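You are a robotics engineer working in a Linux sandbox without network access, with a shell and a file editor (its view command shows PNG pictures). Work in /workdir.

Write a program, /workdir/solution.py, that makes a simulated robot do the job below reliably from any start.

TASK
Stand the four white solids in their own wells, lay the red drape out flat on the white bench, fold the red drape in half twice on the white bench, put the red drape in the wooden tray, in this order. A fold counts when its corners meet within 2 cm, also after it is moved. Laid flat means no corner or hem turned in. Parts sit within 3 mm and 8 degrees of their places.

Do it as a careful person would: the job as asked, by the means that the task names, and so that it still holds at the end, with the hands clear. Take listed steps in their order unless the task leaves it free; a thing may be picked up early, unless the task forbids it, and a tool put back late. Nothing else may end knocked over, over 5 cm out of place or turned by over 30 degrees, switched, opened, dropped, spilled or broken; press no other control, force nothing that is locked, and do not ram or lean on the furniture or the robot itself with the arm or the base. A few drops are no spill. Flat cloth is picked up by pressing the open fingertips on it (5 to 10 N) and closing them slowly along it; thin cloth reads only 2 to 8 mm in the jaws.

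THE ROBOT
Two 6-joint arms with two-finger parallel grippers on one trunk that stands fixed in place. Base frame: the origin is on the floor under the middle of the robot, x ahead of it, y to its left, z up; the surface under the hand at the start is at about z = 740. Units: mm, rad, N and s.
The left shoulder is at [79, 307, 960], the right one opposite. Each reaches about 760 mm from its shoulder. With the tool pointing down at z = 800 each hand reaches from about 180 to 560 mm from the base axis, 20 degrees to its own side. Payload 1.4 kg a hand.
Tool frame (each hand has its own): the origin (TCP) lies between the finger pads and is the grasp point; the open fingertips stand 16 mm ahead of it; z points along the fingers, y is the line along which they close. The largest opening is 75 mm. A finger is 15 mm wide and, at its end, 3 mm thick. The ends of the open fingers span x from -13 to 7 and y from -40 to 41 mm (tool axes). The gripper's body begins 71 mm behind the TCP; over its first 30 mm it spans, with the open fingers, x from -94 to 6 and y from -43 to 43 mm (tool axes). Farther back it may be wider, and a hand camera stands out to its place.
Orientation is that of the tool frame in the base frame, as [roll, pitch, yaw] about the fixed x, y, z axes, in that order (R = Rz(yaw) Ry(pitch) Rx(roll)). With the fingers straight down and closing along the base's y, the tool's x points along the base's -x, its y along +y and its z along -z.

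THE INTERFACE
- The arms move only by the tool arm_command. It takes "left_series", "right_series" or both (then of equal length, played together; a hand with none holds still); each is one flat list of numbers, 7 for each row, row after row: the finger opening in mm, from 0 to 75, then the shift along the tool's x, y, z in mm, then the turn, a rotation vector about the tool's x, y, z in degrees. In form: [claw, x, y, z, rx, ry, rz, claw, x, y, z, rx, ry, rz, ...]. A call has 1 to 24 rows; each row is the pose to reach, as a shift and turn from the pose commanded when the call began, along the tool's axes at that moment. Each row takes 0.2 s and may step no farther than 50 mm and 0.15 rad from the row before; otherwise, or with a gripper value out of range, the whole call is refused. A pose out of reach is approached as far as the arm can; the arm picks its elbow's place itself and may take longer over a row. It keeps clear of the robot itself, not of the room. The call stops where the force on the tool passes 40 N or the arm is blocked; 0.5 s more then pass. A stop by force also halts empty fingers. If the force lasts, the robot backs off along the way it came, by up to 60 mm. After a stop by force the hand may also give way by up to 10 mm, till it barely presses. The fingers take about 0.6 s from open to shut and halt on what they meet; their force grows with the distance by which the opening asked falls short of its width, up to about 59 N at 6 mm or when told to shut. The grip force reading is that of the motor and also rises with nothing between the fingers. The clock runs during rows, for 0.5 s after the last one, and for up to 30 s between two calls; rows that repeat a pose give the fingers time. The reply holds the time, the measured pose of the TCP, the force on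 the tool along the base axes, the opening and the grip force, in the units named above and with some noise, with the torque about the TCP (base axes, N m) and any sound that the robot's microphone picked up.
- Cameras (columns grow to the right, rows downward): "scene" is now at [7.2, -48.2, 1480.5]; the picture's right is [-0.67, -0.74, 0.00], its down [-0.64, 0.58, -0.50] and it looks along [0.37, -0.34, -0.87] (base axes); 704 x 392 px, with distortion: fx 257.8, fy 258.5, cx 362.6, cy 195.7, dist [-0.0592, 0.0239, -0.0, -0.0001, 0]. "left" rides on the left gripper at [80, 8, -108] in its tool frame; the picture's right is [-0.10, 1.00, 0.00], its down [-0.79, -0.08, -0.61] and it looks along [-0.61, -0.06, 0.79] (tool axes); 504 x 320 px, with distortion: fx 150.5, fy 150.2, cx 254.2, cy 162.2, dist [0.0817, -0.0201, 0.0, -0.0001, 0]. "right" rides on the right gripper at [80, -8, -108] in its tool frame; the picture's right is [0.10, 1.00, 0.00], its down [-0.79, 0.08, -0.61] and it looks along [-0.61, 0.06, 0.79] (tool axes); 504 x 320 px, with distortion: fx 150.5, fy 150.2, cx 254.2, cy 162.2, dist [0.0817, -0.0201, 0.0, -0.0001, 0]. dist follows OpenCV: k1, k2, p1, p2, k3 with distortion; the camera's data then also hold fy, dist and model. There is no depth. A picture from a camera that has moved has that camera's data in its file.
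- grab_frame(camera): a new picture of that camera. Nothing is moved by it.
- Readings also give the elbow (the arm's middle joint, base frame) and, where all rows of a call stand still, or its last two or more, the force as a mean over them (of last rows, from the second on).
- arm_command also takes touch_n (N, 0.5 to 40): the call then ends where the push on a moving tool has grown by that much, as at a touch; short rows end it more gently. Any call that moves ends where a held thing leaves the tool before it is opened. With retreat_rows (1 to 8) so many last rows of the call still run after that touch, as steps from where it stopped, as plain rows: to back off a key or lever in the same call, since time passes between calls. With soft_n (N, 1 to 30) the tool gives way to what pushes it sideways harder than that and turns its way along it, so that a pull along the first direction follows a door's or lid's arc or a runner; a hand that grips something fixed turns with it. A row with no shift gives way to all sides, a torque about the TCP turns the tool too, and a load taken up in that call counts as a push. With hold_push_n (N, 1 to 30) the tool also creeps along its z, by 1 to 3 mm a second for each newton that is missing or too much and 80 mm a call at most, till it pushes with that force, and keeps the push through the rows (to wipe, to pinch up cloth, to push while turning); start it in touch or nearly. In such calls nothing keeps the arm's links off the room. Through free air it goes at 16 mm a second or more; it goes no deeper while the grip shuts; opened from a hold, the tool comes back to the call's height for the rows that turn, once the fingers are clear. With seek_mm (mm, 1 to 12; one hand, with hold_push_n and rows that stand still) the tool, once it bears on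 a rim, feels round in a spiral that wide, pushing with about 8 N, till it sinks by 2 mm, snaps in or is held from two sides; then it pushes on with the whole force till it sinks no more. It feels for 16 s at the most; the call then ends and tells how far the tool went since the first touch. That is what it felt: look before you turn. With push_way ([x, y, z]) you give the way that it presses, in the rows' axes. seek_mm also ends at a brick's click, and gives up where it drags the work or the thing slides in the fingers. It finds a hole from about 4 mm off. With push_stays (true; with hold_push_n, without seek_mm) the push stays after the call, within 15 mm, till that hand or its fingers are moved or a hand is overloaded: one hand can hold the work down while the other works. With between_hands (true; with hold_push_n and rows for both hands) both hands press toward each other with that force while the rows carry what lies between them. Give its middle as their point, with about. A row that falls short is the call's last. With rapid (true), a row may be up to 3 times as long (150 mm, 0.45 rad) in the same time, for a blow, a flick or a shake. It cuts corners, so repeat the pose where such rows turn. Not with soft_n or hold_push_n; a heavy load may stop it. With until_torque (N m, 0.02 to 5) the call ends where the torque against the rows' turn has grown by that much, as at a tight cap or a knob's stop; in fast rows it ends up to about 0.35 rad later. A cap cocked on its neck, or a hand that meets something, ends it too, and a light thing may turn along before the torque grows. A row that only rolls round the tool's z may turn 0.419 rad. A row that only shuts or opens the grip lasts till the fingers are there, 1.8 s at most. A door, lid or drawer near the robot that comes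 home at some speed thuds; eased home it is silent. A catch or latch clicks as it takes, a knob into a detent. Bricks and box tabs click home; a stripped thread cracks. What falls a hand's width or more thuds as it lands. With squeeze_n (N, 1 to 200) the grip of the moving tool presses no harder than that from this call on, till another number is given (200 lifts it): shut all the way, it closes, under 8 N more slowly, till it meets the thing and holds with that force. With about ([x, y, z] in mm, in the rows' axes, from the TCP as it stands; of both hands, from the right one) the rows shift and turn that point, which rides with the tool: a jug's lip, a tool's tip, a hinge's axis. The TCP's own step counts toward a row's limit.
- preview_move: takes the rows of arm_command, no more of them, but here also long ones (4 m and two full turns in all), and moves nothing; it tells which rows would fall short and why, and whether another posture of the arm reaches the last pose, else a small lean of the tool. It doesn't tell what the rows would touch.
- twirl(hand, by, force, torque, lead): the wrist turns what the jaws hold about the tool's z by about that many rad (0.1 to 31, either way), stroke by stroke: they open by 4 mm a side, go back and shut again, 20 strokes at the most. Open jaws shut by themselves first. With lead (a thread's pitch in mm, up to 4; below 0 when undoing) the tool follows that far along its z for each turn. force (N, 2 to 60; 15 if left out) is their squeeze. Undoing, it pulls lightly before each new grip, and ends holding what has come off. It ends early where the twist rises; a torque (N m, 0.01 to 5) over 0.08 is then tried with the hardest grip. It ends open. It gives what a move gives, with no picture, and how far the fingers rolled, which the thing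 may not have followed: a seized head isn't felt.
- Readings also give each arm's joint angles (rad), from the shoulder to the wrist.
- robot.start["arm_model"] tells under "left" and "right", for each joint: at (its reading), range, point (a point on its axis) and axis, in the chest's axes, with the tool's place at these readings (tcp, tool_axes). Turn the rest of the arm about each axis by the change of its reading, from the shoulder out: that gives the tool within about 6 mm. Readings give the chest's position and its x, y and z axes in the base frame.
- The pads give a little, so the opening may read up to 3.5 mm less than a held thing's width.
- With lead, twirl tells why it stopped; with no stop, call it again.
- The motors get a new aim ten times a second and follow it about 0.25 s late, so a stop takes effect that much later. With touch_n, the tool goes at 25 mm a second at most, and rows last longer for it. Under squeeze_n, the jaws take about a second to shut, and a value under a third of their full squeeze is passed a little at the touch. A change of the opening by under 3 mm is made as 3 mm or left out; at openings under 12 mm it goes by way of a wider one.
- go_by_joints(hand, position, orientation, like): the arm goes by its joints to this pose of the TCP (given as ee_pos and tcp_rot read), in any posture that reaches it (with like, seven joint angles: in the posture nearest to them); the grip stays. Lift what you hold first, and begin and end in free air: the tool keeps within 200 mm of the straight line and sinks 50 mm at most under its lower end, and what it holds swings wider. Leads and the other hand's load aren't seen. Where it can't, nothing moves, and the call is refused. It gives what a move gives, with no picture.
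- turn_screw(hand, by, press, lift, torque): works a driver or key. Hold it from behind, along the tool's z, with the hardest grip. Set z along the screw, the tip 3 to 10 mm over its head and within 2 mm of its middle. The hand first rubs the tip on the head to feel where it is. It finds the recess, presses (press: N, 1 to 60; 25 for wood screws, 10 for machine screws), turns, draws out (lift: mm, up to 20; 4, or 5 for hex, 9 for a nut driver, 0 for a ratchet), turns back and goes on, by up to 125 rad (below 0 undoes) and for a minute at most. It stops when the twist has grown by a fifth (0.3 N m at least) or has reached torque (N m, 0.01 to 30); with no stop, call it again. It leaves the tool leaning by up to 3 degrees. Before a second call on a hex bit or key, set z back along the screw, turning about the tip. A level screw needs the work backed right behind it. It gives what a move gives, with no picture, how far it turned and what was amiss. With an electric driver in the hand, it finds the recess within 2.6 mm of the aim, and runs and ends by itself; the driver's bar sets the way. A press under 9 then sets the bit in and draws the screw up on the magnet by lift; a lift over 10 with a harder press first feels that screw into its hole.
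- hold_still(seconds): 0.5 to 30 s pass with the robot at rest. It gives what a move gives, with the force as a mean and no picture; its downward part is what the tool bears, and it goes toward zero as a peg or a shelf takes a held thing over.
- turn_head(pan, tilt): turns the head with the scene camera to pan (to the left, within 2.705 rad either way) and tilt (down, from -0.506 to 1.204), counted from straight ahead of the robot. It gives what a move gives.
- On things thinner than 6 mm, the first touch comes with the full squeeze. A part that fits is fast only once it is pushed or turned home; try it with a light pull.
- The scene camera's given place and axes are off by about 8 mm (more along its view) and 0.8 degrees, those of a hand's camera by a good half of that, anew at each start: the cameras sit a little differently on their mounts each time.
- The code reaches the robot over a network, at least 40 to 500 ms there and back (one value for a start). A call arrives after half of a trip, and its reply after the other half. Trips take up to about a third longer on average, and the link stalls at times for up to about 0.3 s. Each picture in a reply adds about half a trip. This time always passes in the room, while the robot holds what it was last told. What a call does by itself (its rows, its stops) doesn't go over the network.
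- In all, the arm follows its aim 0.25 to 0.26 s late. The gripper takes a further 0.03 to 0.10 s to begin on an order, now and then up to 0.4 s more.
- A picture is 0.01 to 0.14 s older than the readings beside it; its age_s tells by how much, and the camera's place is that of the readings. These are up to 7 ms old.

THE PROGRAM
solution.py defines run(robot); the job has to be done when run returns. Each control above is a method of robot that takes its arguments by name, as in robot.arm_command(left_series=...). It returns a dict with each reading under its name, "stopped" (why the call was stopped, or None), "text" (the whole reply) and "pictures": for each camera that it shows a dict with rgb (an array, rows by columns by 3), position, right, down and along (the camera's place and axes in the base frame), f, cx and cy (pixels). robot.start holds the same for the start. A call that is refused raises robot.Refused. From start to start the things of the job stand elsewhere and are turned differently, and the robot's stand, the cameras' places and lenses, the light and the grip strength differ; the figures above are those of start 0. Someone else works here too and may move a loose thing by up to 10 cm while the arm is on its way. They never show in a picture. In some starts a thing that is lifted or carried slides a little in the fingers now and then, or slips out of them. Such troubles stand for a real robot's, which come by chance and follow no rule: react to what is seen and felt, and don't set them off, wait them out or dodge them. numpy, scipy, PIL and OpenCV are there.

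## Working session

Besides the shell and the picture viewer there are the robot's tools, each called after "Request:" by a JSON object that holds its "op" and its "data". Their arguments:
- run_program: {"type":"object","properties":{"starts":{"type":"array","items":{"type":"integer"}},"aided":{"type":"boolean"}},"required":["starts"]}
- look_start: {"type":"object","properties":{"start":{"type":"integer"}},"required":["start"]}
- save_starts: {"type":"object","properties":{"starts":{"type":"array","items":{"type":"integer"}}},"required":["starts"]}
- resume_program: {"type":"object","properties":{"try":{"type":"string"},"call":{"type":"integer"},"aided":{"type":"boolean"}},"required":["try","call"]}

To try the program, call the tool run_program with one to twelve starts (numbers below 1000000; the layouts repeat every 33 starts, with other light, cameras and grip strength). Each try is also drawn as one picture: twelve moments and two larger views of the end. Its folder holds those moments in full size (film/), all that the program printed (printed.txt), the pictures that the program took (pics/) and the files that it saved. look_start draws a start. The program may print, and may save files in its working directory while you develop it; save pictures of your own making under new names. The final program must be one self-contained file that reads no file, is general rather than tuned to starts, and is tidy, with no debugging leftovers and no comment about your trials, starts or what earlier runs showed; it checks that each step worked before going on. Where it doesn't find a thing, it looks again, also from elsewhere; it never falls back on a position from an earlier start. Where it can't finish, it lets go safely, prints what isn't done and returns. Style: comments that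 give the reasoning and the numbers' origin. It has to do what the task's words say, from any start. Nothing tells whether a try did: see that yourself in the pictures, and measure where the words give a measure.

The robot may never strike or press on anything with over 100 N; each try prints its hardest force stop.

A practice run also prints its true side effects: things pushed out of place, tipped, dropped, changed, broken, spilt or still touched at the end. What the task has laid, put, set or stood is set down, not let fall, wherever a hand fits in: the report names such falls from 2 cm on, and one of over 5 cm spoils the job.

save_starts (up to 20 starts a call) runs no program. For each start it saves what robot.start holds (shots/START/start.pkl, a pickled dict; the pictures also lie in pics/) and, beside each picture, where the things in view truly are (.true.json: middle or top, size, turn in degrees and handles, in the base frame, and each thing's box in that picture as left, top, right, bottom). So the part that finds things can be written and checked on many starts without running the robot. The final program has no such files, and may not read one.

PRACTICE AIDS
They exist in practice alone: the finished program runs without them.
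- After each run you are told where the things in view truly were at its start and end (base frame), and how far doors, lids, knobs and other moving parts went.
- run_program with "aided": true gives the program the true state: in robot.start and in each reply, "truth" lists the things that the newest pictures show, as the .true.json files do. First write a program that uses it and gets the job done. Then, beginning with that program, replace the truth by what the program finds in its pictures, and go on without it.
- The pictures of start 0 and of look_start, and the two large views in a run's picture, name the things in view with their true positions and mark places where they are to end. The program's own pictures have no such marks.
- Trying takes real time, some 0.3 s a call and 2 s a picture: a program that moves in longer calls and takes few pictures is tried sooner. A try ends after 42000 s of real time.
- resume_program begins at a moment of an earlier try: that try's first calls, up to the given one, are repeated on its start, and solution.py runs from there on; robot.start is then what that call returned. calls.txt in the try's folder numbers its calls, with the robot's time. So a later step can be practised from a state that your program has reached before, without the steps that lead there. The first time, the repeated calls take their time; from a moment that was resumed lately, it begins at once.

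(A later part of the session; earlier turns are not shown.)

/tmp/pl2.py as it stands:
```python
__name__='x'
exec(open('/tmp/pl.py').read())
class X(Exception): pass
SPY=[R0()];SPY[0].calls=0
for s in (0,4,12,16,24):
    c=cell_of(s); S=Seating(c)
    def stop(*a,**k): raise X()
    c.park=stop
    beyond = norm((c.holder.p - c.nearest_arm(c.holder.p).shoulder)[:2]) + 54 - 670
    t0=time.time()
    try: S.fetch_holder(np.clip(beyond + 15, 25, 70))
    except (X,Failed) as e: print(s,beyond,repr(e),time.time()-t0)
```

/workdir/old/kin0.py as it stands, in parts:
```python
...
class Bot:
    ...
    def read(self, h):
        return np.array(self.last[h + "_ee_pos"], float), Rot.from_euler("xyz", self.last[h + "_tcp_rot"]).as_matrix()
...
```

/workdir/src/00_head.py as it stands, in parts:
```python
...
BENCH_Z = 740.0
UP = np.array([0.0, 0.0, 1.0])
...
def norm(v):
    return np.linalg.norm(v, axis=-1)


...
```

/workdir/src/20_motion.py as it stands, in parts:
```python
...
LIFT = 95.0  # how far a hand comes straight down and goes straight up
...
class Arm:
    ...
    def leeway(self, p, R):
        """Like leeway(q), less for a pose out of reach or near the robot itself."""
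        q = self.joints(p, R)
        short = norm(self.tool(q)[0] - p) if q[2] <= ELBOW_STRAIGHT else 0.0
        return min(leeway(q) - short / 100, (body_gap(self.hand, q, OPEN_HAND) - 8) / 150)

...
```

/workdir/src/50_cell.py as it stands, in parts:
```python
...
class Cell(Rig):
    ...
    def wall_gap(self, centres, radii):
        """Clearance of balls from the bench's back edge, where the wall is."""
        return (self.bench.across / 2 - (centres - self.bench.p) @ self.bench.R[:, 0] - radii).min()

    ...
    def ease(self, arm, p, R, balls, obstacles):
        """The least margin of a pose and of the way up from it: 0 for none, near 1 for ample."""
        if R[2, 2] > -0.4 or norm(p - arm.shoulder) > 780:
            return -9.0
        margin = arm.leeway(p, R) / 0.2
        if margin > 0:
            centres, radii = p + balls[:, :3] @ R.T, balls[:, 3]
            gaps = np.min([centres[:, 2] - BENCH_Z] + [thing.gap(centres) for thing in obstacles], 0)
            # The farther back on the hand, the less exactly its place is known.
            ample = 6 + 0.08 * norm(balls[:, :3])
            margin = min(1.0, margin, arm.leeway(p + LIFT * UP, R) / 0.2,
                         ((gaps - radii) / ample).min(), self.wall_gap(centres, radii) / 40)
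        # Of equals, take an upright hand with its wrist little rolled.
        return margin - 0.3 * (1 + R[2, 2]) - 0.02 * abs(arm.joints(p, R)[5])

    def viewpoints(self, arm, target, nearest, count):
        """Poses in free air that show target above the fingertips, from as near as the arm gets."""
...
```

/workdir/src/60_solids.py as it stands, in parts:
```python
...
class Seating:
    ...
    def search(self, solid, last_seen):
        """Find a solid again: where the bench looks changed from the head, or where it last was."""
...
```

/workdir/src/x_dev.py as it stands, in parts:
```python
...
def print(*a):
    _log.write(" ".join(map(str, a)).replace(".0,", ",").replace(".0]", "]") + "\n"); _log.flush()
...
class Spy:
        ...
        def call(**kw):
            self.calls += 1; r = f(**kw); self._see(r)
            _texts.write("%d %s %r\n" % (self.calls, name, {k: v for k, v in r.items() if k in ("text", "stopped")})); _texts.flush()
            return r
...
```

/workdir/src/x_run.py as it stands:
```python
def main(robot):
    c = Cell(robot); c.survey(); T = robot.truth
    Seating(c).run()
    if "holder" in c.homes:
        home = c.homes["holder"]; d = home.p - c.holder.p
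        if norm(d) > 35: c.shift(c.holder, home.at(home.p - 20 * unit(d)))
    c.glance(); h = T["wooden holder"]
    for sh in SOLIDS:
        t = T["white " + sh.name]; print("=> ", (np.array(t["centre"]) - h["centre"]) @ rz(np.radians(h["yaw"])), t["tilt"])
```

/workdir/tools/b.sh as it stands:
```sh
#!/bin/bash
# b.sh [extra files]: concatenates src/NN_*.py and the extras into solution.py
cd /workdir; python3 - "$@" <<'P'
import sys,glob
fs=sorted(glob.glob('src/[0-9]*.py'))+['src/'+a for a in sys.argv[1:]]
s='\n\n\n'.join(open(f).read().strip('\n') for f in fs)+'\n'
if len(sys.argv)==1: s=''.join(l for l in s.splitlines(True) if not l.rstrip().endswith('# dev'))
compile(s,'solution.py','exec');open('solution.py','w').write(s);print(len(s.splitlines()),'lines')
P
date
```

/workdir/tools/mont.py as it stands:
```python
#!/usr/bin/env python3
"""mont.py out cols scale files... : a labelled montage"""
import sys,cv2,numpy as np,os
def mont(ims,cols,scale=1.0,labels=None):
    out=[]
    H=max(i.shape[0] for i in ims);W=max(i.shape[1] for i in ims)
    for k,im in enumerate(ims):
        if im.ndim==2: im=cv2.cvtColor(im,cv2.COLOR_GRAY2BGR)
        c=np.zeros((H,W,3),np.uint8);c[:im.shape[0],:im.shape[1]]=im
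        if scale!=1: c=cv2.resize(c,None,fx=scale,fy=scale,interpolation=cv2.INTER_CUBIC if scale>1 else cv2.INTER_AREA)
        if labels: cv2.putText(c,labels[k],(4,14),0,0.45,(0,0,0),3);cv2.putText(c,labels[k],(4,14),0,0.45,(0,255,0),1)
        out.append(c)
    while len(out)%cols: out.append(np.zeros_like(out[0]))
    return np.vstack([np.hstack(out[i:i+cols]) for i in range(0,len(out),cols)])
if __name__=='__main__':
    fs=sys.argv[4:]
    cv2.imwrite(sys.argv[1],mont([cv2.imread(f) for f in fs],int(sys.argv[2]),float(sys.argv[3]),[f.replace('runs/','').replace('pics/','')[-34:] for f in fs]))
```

```bash
cd /workdir && export OMP_NUM_THREADS=1 && python3 - <<'E'
p='src/50_cell.py'; s=open(p).read()
s=s.replace('''            gaps = np.min([centres[:, 2] - BENCH_Z] + [thing.gap(centres) for thing in obstacles], 0)
            # The farther back on the hand, the less exactly its place is known.
            ample = 6 + 0.08 * norm(balls[:, :3])
            margin = min(1.0, margin, arm.leeway(p + LIFT * UP, R) / 0.2,
                         ((gaps - radii) / ample).min(), self.wall_gap(centres, radii) / 40)
''','''            # The farther back on the hand, the less exactly its place is known.
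            ample = 6 + 0.08 * norm(balls[:, :3])
            margin = min(1.0, margin, arm.leeway(p + LIFT * UP, R) / 0.2, self.wall_gap(centres, radii) / 40,
                         ((centres[:, 2] - BENCH_Z - radii) / ample).min())
            for thing in obstacles:
                gap = ((thing.gap(centres) - radii) / ample).min()
                margin = min(margin, 0.8 + gap / 5 if thing is self.heap else gap)  # the drape may be brushed
''')
open(p,'w').write(s)
E
python3 /tmp/pl2.py; cp src/x_run.py old/x_solids.py; tools/b.sh x_dev.py x_run.py
```

```text
shift holder [-35.42 -12.73   0.  ] 0.81 right (array([-67., -38.,   2.]), np.float64(1.5707963267948966), 16.0) 40 call 0
0 22.636829504844627 X() 0.4022984504699707
shift holder [-40.49   0.86   0.  ] 0.59 right (array([ 38., -67.,   2.]), np.float64(3.141592653589793), 16.0) 30 call 0
4 23.688205300050868 X() 0.36716723442077637
shift holder [-54.46 -49.02   0.  ] 0.52 right (array([ 67., -38.,   2.]), np.float64(7.853981633974483), 16.0) 45 call 0
12 82.43038307335974 X() 0.3900637626647949
shift holder [-31.01 -15.15   0.  ] 0.86 right (array([38., 67.,  2.]), np.float64(3.141592653589793), 16.0) 30 call 0
16 19.517112279441335 X() 0.4571552276611328
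shift holder [-24.89  -7.24   0.  ] 0.89 right (array([-38., -67.,   2.]), np.float64(6.283185307179586), 16.0) 30 call 0
24 10.92025011160706 X() 0.3761169910430908
1641 lines
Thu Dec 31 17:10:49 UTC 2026
```

Request:
{"op": "run_program", "data": {"starts": [45,37,60,9], "aided": true}}

```text
start 45: the program ran to its end; ended at 197 s after 92 calls; force stops 1, the hardest at 40 N; side effects: none; picture: runs/024_start45/film.png
truly, at the start (base frame, mm): wooden holder middle [694.0, -7.0, 752.0], turned -88.0 degrees; white cube middle [471.0, 70.0, 770.0], turned 42.0 degrees; white cylinder middle [548.0, 86.0, 783.0], turned 43.0 degrees; white six-sided prism middle [617.0, 148.0, 776.0], turned 62.0 degrees; white ball middle [525.0, 169.0, 774.0], turned -136.0 degrees; red drape middle [408.0, -255.0, 760.0], its own corners [[449.0, -245.0, 741.0], [424.0, -126.0, 741.0], [361.0, -336.0, 741.0], [458.0, -386.0, 741.0]], 25% lying open; white bench top [485.0, -287.0, 740.0], turned 45.0 degrees; wooden tray middle [138.0, -466.0, 754.0], turned -143.0 degrees; parts board middle [523.0, 111.0, 747.0], turned -136.0 degrees
truly, at the end (base frame, mm): wooden holder middle [702.0, -4.0, 752.0], turned -87.0 degrees; white cube middle [471.0, 70.0, 770.0], turned 42.0 degrees; white cylinder middle [548.0, 86.0, 783.0], turned 43.0 degrees; white six-sided prism middle [617.0, 148.0, 776.0], turned 62.0 degrees; white ball middle [525.0, 169.0, 774.0], turned -136.0 degrees; red drape middle [408.0, -255.0, 760.0], its own corners [[449.0, -245.0, 741.0], [424.0, -126.0, 741.0], [361.0, -336.0, 741.0], [458.0, -386.0, 741.0]], 25% lying open; parts board middle [523.0, 111.0, 747.0], turned -136.0 degrees

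start 37: the program ran to its end; ended at 87 s after 35 calls; force stops 0; side effects: none; picture: runs/024_start37/film.png
truly, at the start (base frame, mm): wooden holder middle [675.0, -124.0, 752.0], turned -144.0 degrees; white cube middle [500.0, 125.0, 770.0], turned -140.0 degrees; white cylinder middle [552.0, 65.0, 783.0], turned -140.0 degrees; white six-sided prism middle [616.0, 119.0, 779.0], turned -140.0 degrees; white ball middle [564.0, 180.0, 774.0], turned -140.0 degrees; red drape middle [442.0, -210.0, 760.0], its own corners [[471.0, -201.0, 743.0], [428.0, -83.0, 741.0], [404.0, -267.0, 741.0], [458.0, -322.0, 741.0]], 24% lying open; white bench top [485.0, -287.0, 740.0], turned 45.0 degrees; wooden tray middle [97.0, -487.0, 754.0], turned -133.0 degrees; parts board middle [558.0, 122.0, 747.0], turned -140.0 degrees
truly, at the end (base frame, mm): wooden holder middle [675.0, -124.0, 752.0], turned -144.0 degrees; white cube middle [500.0, 125.0, 770.0], turned -140.0 degrees; white cylinder middle [552.0, 65.0, 783.0], turned -140.0 degrees; white six-sided prism middle [616.0, 119.0, 779.0], turned -140.0 degrees; white ball middle [564.0, 180.0, 774.0], turned -140.0 degrees; red drape middle [442.0, -210.0, 760.0], its own corners [[471.0, -201.0, 743.0], [428.0, -83.0, 741.0], [404.0, -267.0, 741.0], [458.0, -322.0, 741.0]], 24% lying open; white bench top [485.0, -287.0, 740.0], turned 45.0 degrees; drape tray top [97.0, -487.0, 745.0], turned -133.0 degrees; wooden tray middle [97.0, -487.0, 754.0], turned -133.0 degrees

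start 60: the program ran to its end; ended at 361 s after 205 calls; force stops 0; side effects: none; picture: runs/024_start60/film.png
truly, at the start (base frame, mm): wooden holder middle [492.0, 620.0, 752.0], turned -178.0 degrees; white cube middle [268.0, 480.0, 770.0], turned -73.0 degrees; white cylinder middle [349.0, 473.0, 783.0], turned -85.0 degrees; white six-sided prism middle [323.0, 638.0, 777.0], turned -28.0 degrees; white ball middle [223.0, 642.0, 764.0], turned -3.0 degrees; red drape middle [432.0, 277.0, 756.0], its own corners [[474.0, 303.0, 741.0], [373.0, 384.0, 742.0], [419.0, 251.0, 741.0], [554.0, 204.0, 741.0]], 24% lying open; white bench top [496.0, 240.0, 740.0], turned 90.0 degrees; drape tray top [358.0, -75.0, 745.0], turned -76.0 degrees; wooden tray middle [358.0, -75.0, 754.0], turned -76.0 degrees; parts board middle [293.0, 532.0, 747.0], turned -73.0 degrees
truly, at the end (base frame, mm): wooden holder middle [486.0, 617.0, 752.0], turned -179.0 degrees; white cube middle [524.0, 656.0, 770.0], turned -179.0 degrees; white cylinder middle [525.0, 580.0, 783.0], turned -86.0 degrees; white six-sided prism middle [449.0, 578.0, 779.0], turned -57.0 degrees; white ball middle [448.0, 654.0, 781.0], turned 88.0 degrees; red drape middle [432.0, 277.0, 756.0], its own corners [[474.0, 303.0, 741.0], [373.0, 384.0, 742.0], [419.0, 251.0, 741.0], [554.0, 204.0, 741.0]], 24% lying open; white bench top [496.0, 240.0, 740.0], turned 90.0 degrees; drape tray top [358.0, -75.0, 745.0], turned -76.0 degrees; parts board middle [293.0, 532.0, 747.0], turned -73.0 degrees

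start 9: the program ran to its end; ended at 372 s after 181 calls; force stops 0; side effects: none; picture: runs/024_start9/film.png
truly, at the start (base frame, mm): wooden holder middle [477.0, 417.0, 752.0], turned -177.0 degrees; white cube middle [301.0, 442.0, 770.0], turned -180.0 degrees; white cylinder middle [270.0, 332.0, 764.0], turned 174.0 degrees; white six-sided prism middle [282.0, 503.0, 779.0], turned -89.0 degrees; white ball middle [202.0, 502.0, 774.0], turned -89.0 degrees; red drape middle [388.0, 149.0, 761.0], its own corners [[428.0, 183.0, 741.0], [303.0, 241.0, 741.0], [376.0, 89.0, 741.0], [492.0, 74.0, 741.0]], 22% lying open; white bench top [496.0, 140.0, 740.0], turned 90.0 degrees; drape tray top [376.0, -105.0, 745.0], turned -85.0 degrees; wooden tray middle [376.0, -105.0, 754.0], turned -85.0 degrees; parts board middle [242.0, 460.0, 747.0], turned -89.0 degrees
truly, at the end (base frame, mm): wooden holder middle [476.0, 418.0, 752.0], turned -176.0 degrees; white cube middle [511.0, 458.0, 770.0], turned 4.0 degrees; white cylinder middle [516.0, 382.0, 783.0], turned 174.0 degrees; white six-sided prism middle [440.0, 377.0, 779.0], turned -115.0 degrees; white ball middle [435.0, 453.0, 781.0], turned -74.0 degrees; red drape middle [388.0, 149.0, 761.0], its own corners [[428.0, 183.0, 741.0], [303.0, 241.0, 741.0], [376.0, 89.0, 741.0], [492.0, 74.0, 741.0]], 22% lying open; white bench top [496.0, 140.0, 740.0], turned 90.0 degrees; drape tray top [376.0, -105.0, 745.0], turned -85.0 degrees; parts board middle [243.0, 461.0, 747.0], turned -89.0 degrees
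```

```bash
cd /workdir && tail -n 200 runs/024*/log.txt | cut -c1-130 | grep -v "   look\|   refind\|   held\|^locate\|~~\|  File\|^    [a-z]"
```

```text
==> runs/024_start37/log.txt <==
  ! left hand out of reach, approached as far as the arm can: row 11 (row 11: the arm would meet the other arm; short by 32.0 mm a
The commanded pose is taken from the reading: it found no way there; nothing moved
Traceback (most recent call last):
<run_path>.Stopped: left hand out of reach, approached as far as the arm can: row 11 (row 11: the arm would meet the other arm; sh

real 56

==> runs/024_start45/log.txt <==
shift holder [-54.4 -49.1   0. ] 0.32 right (array([ 67., -38.,   2.]), np.float64(7.853981633974483), 16.0) 45 call 64
   width 20.0
  ! stopped in row 4 (right hand): the held thing left the tool; the commanded pose is now the measured one [0]
shift holder [-58.9 -47.4   1.1] 0.24 right (array([ 67., -38.,   2.]), np.float64(7.853981633974483), 16.0) 50 call 82
  ! stopped in row 2 (right hand): the force on the tool passed its limit at 40 N (the readings are from after the stop); the comm
Traceback (most recent call last):
<run_path>.Stopped: stopped in row 2 (right hand): the force on the tool passed its limit at 40 N (the readings are from after the

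real 133

==> runs/024_start60/log.txt <==
cube plan 0.11 ('left', 35) call 59
cube relay 0.53 ('left', 0) call 59
cube plan 0.53 ('left', 35) call 75
   down [-5.8 -0.8  6.5] [-9.2 -9.5  4.8]
six-sided prism plan 0.99 ('left', 10) call 98
   down [-1.8 -2.9 -0.6] [-6.6 -4.1  1.5]
cylinder plan 0.97 ('left', 25) call 121
Looking for the cylinder again: it is not where it was seen.
search cylinder [array([480., 636.,   0.], dtype=float32)] 0.61
cylinder plan 0.97 ('left', 25) call 151
   down [ 0.1  0.3 -1.5] [ 4.9  3.2 -1.6]
ball plan 0.82 ('left', 0) call 174
   down [-3.5 -1.7 -6.6] [ 0.3 -0.6  1.2]
check cube 0.49 [-1.  -1.6  1.9] vs truth [1.6 3.7 1.6] tilt 1/0
check six-sided prism 0.68 [-0.3 -1.4  0.6] vs truth [1.4 5.8 0.3] tilt 1/0
check cylinder 0.58 [-1.9 -0.8  0.6] vs truth [-0.1  4.5  0.3] tilt 1/0
check ball 0.32 [-0.5 -1.6  2. ] vs truth [2.2 5.6 1.6] tilt 0/18
=>  [-38.7 -38.3  18. ] 0
=>  [37.7 38.3 27. ] 0
=>  [-38.3  37.7  31. ] 0
=>  [ 37.3 -37.7  29. ] 18
real 269

==> runs/024_start9/log.txt <==
cube plan 0.85 ('left', 0) call 67
   down [-2.1  0.2 -1.5] [-8.9 -2.3  1.6]
six-sided prism plan 1.00 ('left', 0) call 92
   down [-1.1  0.6 12.2] [-7. -3.  8.]
   down [-0.4 -0.6 -2.3] [-7.2 -1.   0.8]
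cylinder plan 0.89 ('left', 50) call 124
   down [ 0.4 -0.4  1. ] [4.1 0.1 0. ]
ball plan 0.99 ('left', 0) call 149
   down [-0.5 -0.2 -1.3] [2.8 1.  6. ]
check cube 0.56 [-1.2 -0.4  0.1] vs truth [-0.1  1.8  0.1] tilt 1/0
check six-sided prism 0.72 [-0.8  0.6 -0.6] vs truth [ 1.3  2.2 -0.7] tilt 0/0
check cylinder 0.60 [-1.   0.7 -0.4] vs truth [ 0.8  3.1 -0.4] tilt 1/180
check ball 0.63 [-0.2 -0.9  0.1] vs truth [ 1.   0.5 -0. ] tilt 0/0
=>  [-37.7 -37.5  18. ] 0
=>  [38.8 38.4 27. ] 0
=>  [-37.4  38.7  31. ] 180
=>  [ 38.5 -37.8  29. ] 0
real 290
```

```bash
cd /workdir && export OMP_NUM_THREADS=1 && cat > tools/tx.py <<'E'
"""tx.py run hand first last: one line per call."""
import sys,re
exec(open('/workdir/tools/lib.py').read())
np.set_printoptions(precision=0)
for l in open(sys.argv[1]+'/texts.txt'):
    n,name,d=l.split(' ',2)
    if int(sys.argv[3])<=int(n)<=int(sys.argv[4]):
        d=eval(d);t=d['text'];o=[]
        for h in sys.argv[2].split(','):
            g=lambda k:np.array(eval(re.search(h+'_'+k+': (.*)',t)[1]))
            if h+'_ee_pos' in t: o+=[g('ee_pos'),np.degrees(g('joint angles'))[[0,1,3,4,5,6]],'F',g('contact_force'),'w',g('width')]
        print(n,name[:5],*o,(d['stopped'] or '')[:60])
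E
python3 tools/tx.py runs/024_start45 right 65 92; python3 tools/tx.py runs/024_start37 left,right 30 35;  python3 tools/tx.py runs/019_start4 left 32 35
```

```text
65 arm_c [ -39. -479.  980.] [-119.   -5.  109.   76.   91.    0.] F [-1. -1. -0.] w 75.1 
66 arm_c [ -39. -479.  980.] [-118.   -5.  109.   76.   91.    0.] F [-1. -1.  0.] w 75.1 
67 arm_c [ 644. -326.  887.] [ -0.  56.  47.  44. 102.  15.] F [-13.  -0.  -2.] w 51.0 
68 arm_c [660. -70. 859.] [ 23.  68.  34.  37. 104.  18.] F [-5. -1.  1.] w 44.9 
69 grab_ 
70 arm_c [665. -81. 864.] [ 22.  67.  34.  37. 104.  18.] F [-11.  -4.   0.] w 44.9 
71 arm_c [663. -83. 784.] [ 22.  72.  44.  24. 104.  18.] F [0. 1. 2.] w 44.9 
72 arm_c [664. -83. 784.] [ 22.  72.  43.  25. 104.  18.] F [-10.  -3.   0.] w 44.9 
73 arm_c [665. -82. 791.] [ 22.  71.  43.  24. 104.  18.] F [ 6.  1. -2.] w 44.9 
74 arm_c [664. -82. 771.] [ 22.  73.  45.  22. 104.  18.] F [-1.  0.  5.] w 44.9 
75 arm_c [665. -78. 773.] [ 23.  73.  45.  21. 104.  17.] F [-10.  -3.   7.] w 20.0 
76 arm_c [641. -97. 762.] [ 22.  65.  62.  12. 103.  17.] F [ 1.  1. -1.] w 0.0 stopped in row 4 (right hand): the held thing left the tool;
77 go_by [641. -96. 761.] [ 22.  65.  62.  12. 103.  17.] F [0. 2. 1.] w 0.0 
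78 arm_c [ 607. -125.  766.] [ 20.  55.  81.   2. 102.  15.] F [ 8.  4. -2.] w 0.0 
79 arm_c [ 607. -125.  764.] [ 20.  56.  81.   3. 102.  15.] F [-9. -3.  2.] w 0.0 
80 arm_c [ 606. -125.  763.] [ 20.  56.  81.   3. 102.  15.] F [-7. -2.  2.] w 36.0 
81 arm_c [ 607. -124.  859.] [ 20.  45.  76.  17. 101.  15.] F [-1. -0. -4.] w 36.0 
82 grab_ 
83 arm_c [664. -76. 851.] [ 23.  63.  49.  23. 105.  17.] F [-10.  -6.  -1.] w 44.7 
84 grab_ 
85 arm_c [666. -75. 854.] [ 23.  63.  48.  23. 105.  17.] F [-14.  -6.  -1.] w 44.7 
86 arm_c [665. -75. 783.] [ 23.  69.  52.  14. 106.  17.] F [1. 0. 3.] w 44.7 
87 arm_c [663. -76. 781.] [ 23.  68.  55.  12. 106.  17.] F [12.  4. -3.] w 44.7 
88 arm_c [672. -73. 795.] [ 23.  68.  52.  12. 106.  17.] F [-1. -2. -4.] w 44.7 
89 arm_c [669. -73. 793.] [ 23.  68.  53.  13. 106.  17.] F [ 8.  3. -1.] w 44.7 
90 arm_c [666. -72. 765.] [ 23.  71.  53.  11. 105.  17.] F [-7. -3.  5.] w 44.4 
91 arm_c [667. -71. 769.] [ 24.  70.  53.  11. 106.  17.] F [-2. -0.  2.] w 22.6 stopped in row 2 (right hand): the force on the tool passed 
92 go_by [667. -71. 769.] [ 24.  70.  53.  11. 106.  17.] F [-0. -0. -0.] w 25.8 
30 arm_c [500.  29. 905.] [25. 29. 95. 14. 80. 47.] F [ 7. -3. -0.] w 75.0 [ -37. -483.  980.] [-118.   -4.  109.   76.   90.    1.] F [-1. -3. -0.] w 75.0 
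31 grab_ 
32 arm_c [ 522. -143.  949.] [ 46.  54.  45.  42. 114.  89.] F [-2.  4. -0.] w 75.0 [ -37. -483.  980.] [-118.   -4.  109.   76.   90.    1.] F [-1. -3.  1.] w 75.0 
33 grab_ 
34 arm_c [ 162. -273.  982.] [ 84.  44.  51.  54. 118.  95.] F [-0. -8.  1.] w 75.0 [ -37. -482.  980.] [-118.   -4.  109.   76.   90.    1.] F [-1. -3.  2.] w 75.0 
32 arm_c [530. -87. 968.] [ 38.  50.  45.  50. 101.  87.] F [-10.   8.  -3.] w 75.0 
33 grab_ 
34 arm_c [ 137. -273.  975.] [ 85.  41.  59.  46. 112.  82.] F [-0. 10. -3.] w 75.0 
35 go_by [ 137. -270.  970.] [ 85.  41.  59.  47. 112.  82.] F [ 0.  3. -2.] w 75.0 
```

View /workdir/runs/024_start37/film.png

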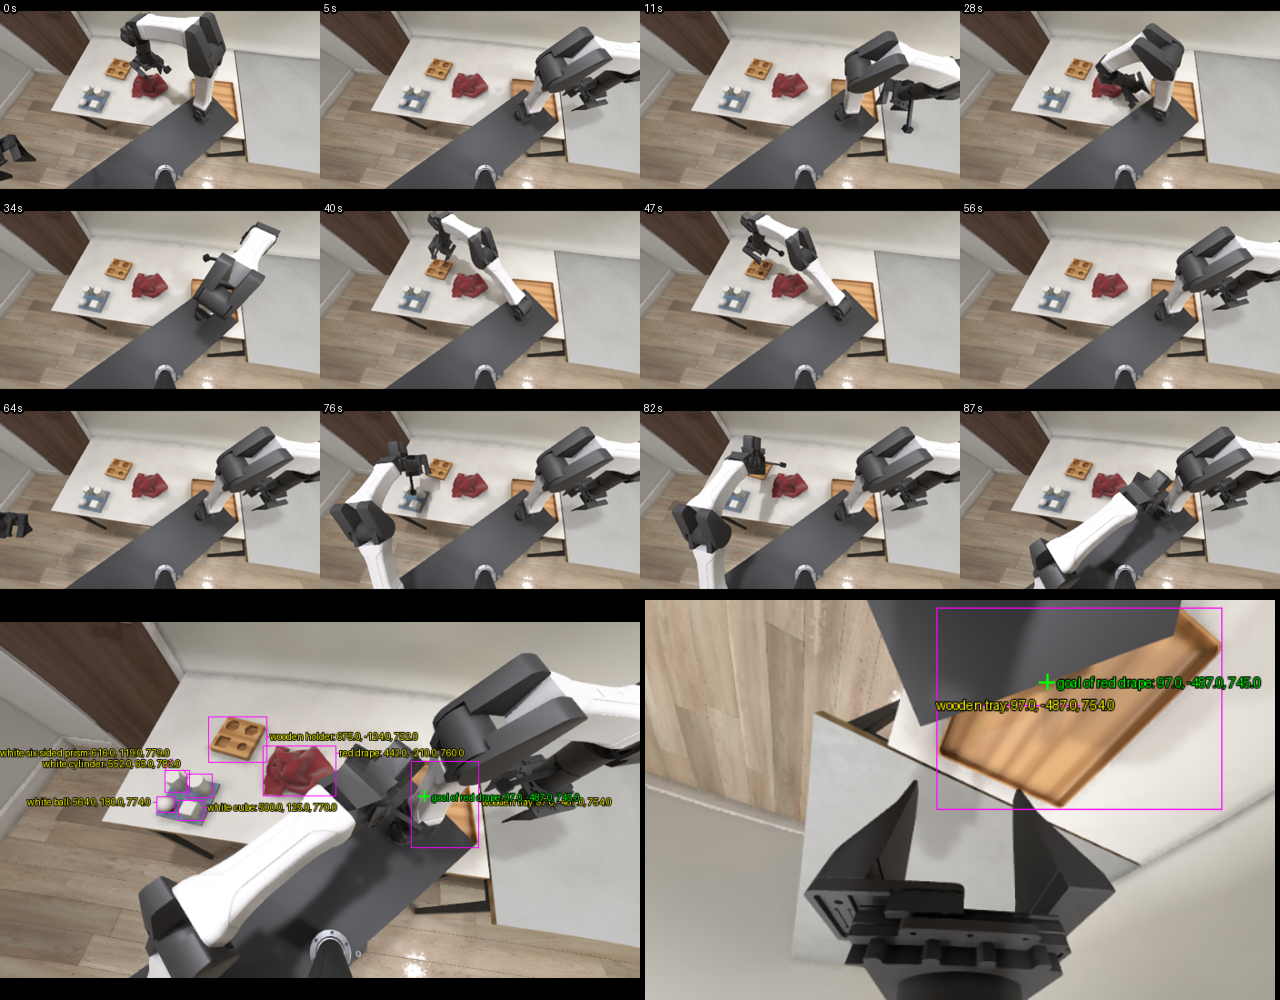

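```bash
cd /workdir && wc -l src/*.py && ls runs | tail -20
```

```text
   73 src/00_head.py
  100 src/10_kin.py
  259 src/20_motion.py
  141 src/30_view.py
  188 src/35_body.py
  117 src/40_calib.py
  160 src/45_find_solids.py
  253 src/50_cell.py
  283 src/60_solids.py
   38 src/x_dev.py
    9 src/x_run.py
 1621 total
016_start21
017_start4
018_start21
019_start21
019_start4
020_start21
020_start4
021_start1
021_start21
022_start1
022_start2
022_start21
023_start12
023_start2
023_start27
023_start4
024_start37
024_start45
024_start60
024_start9
```

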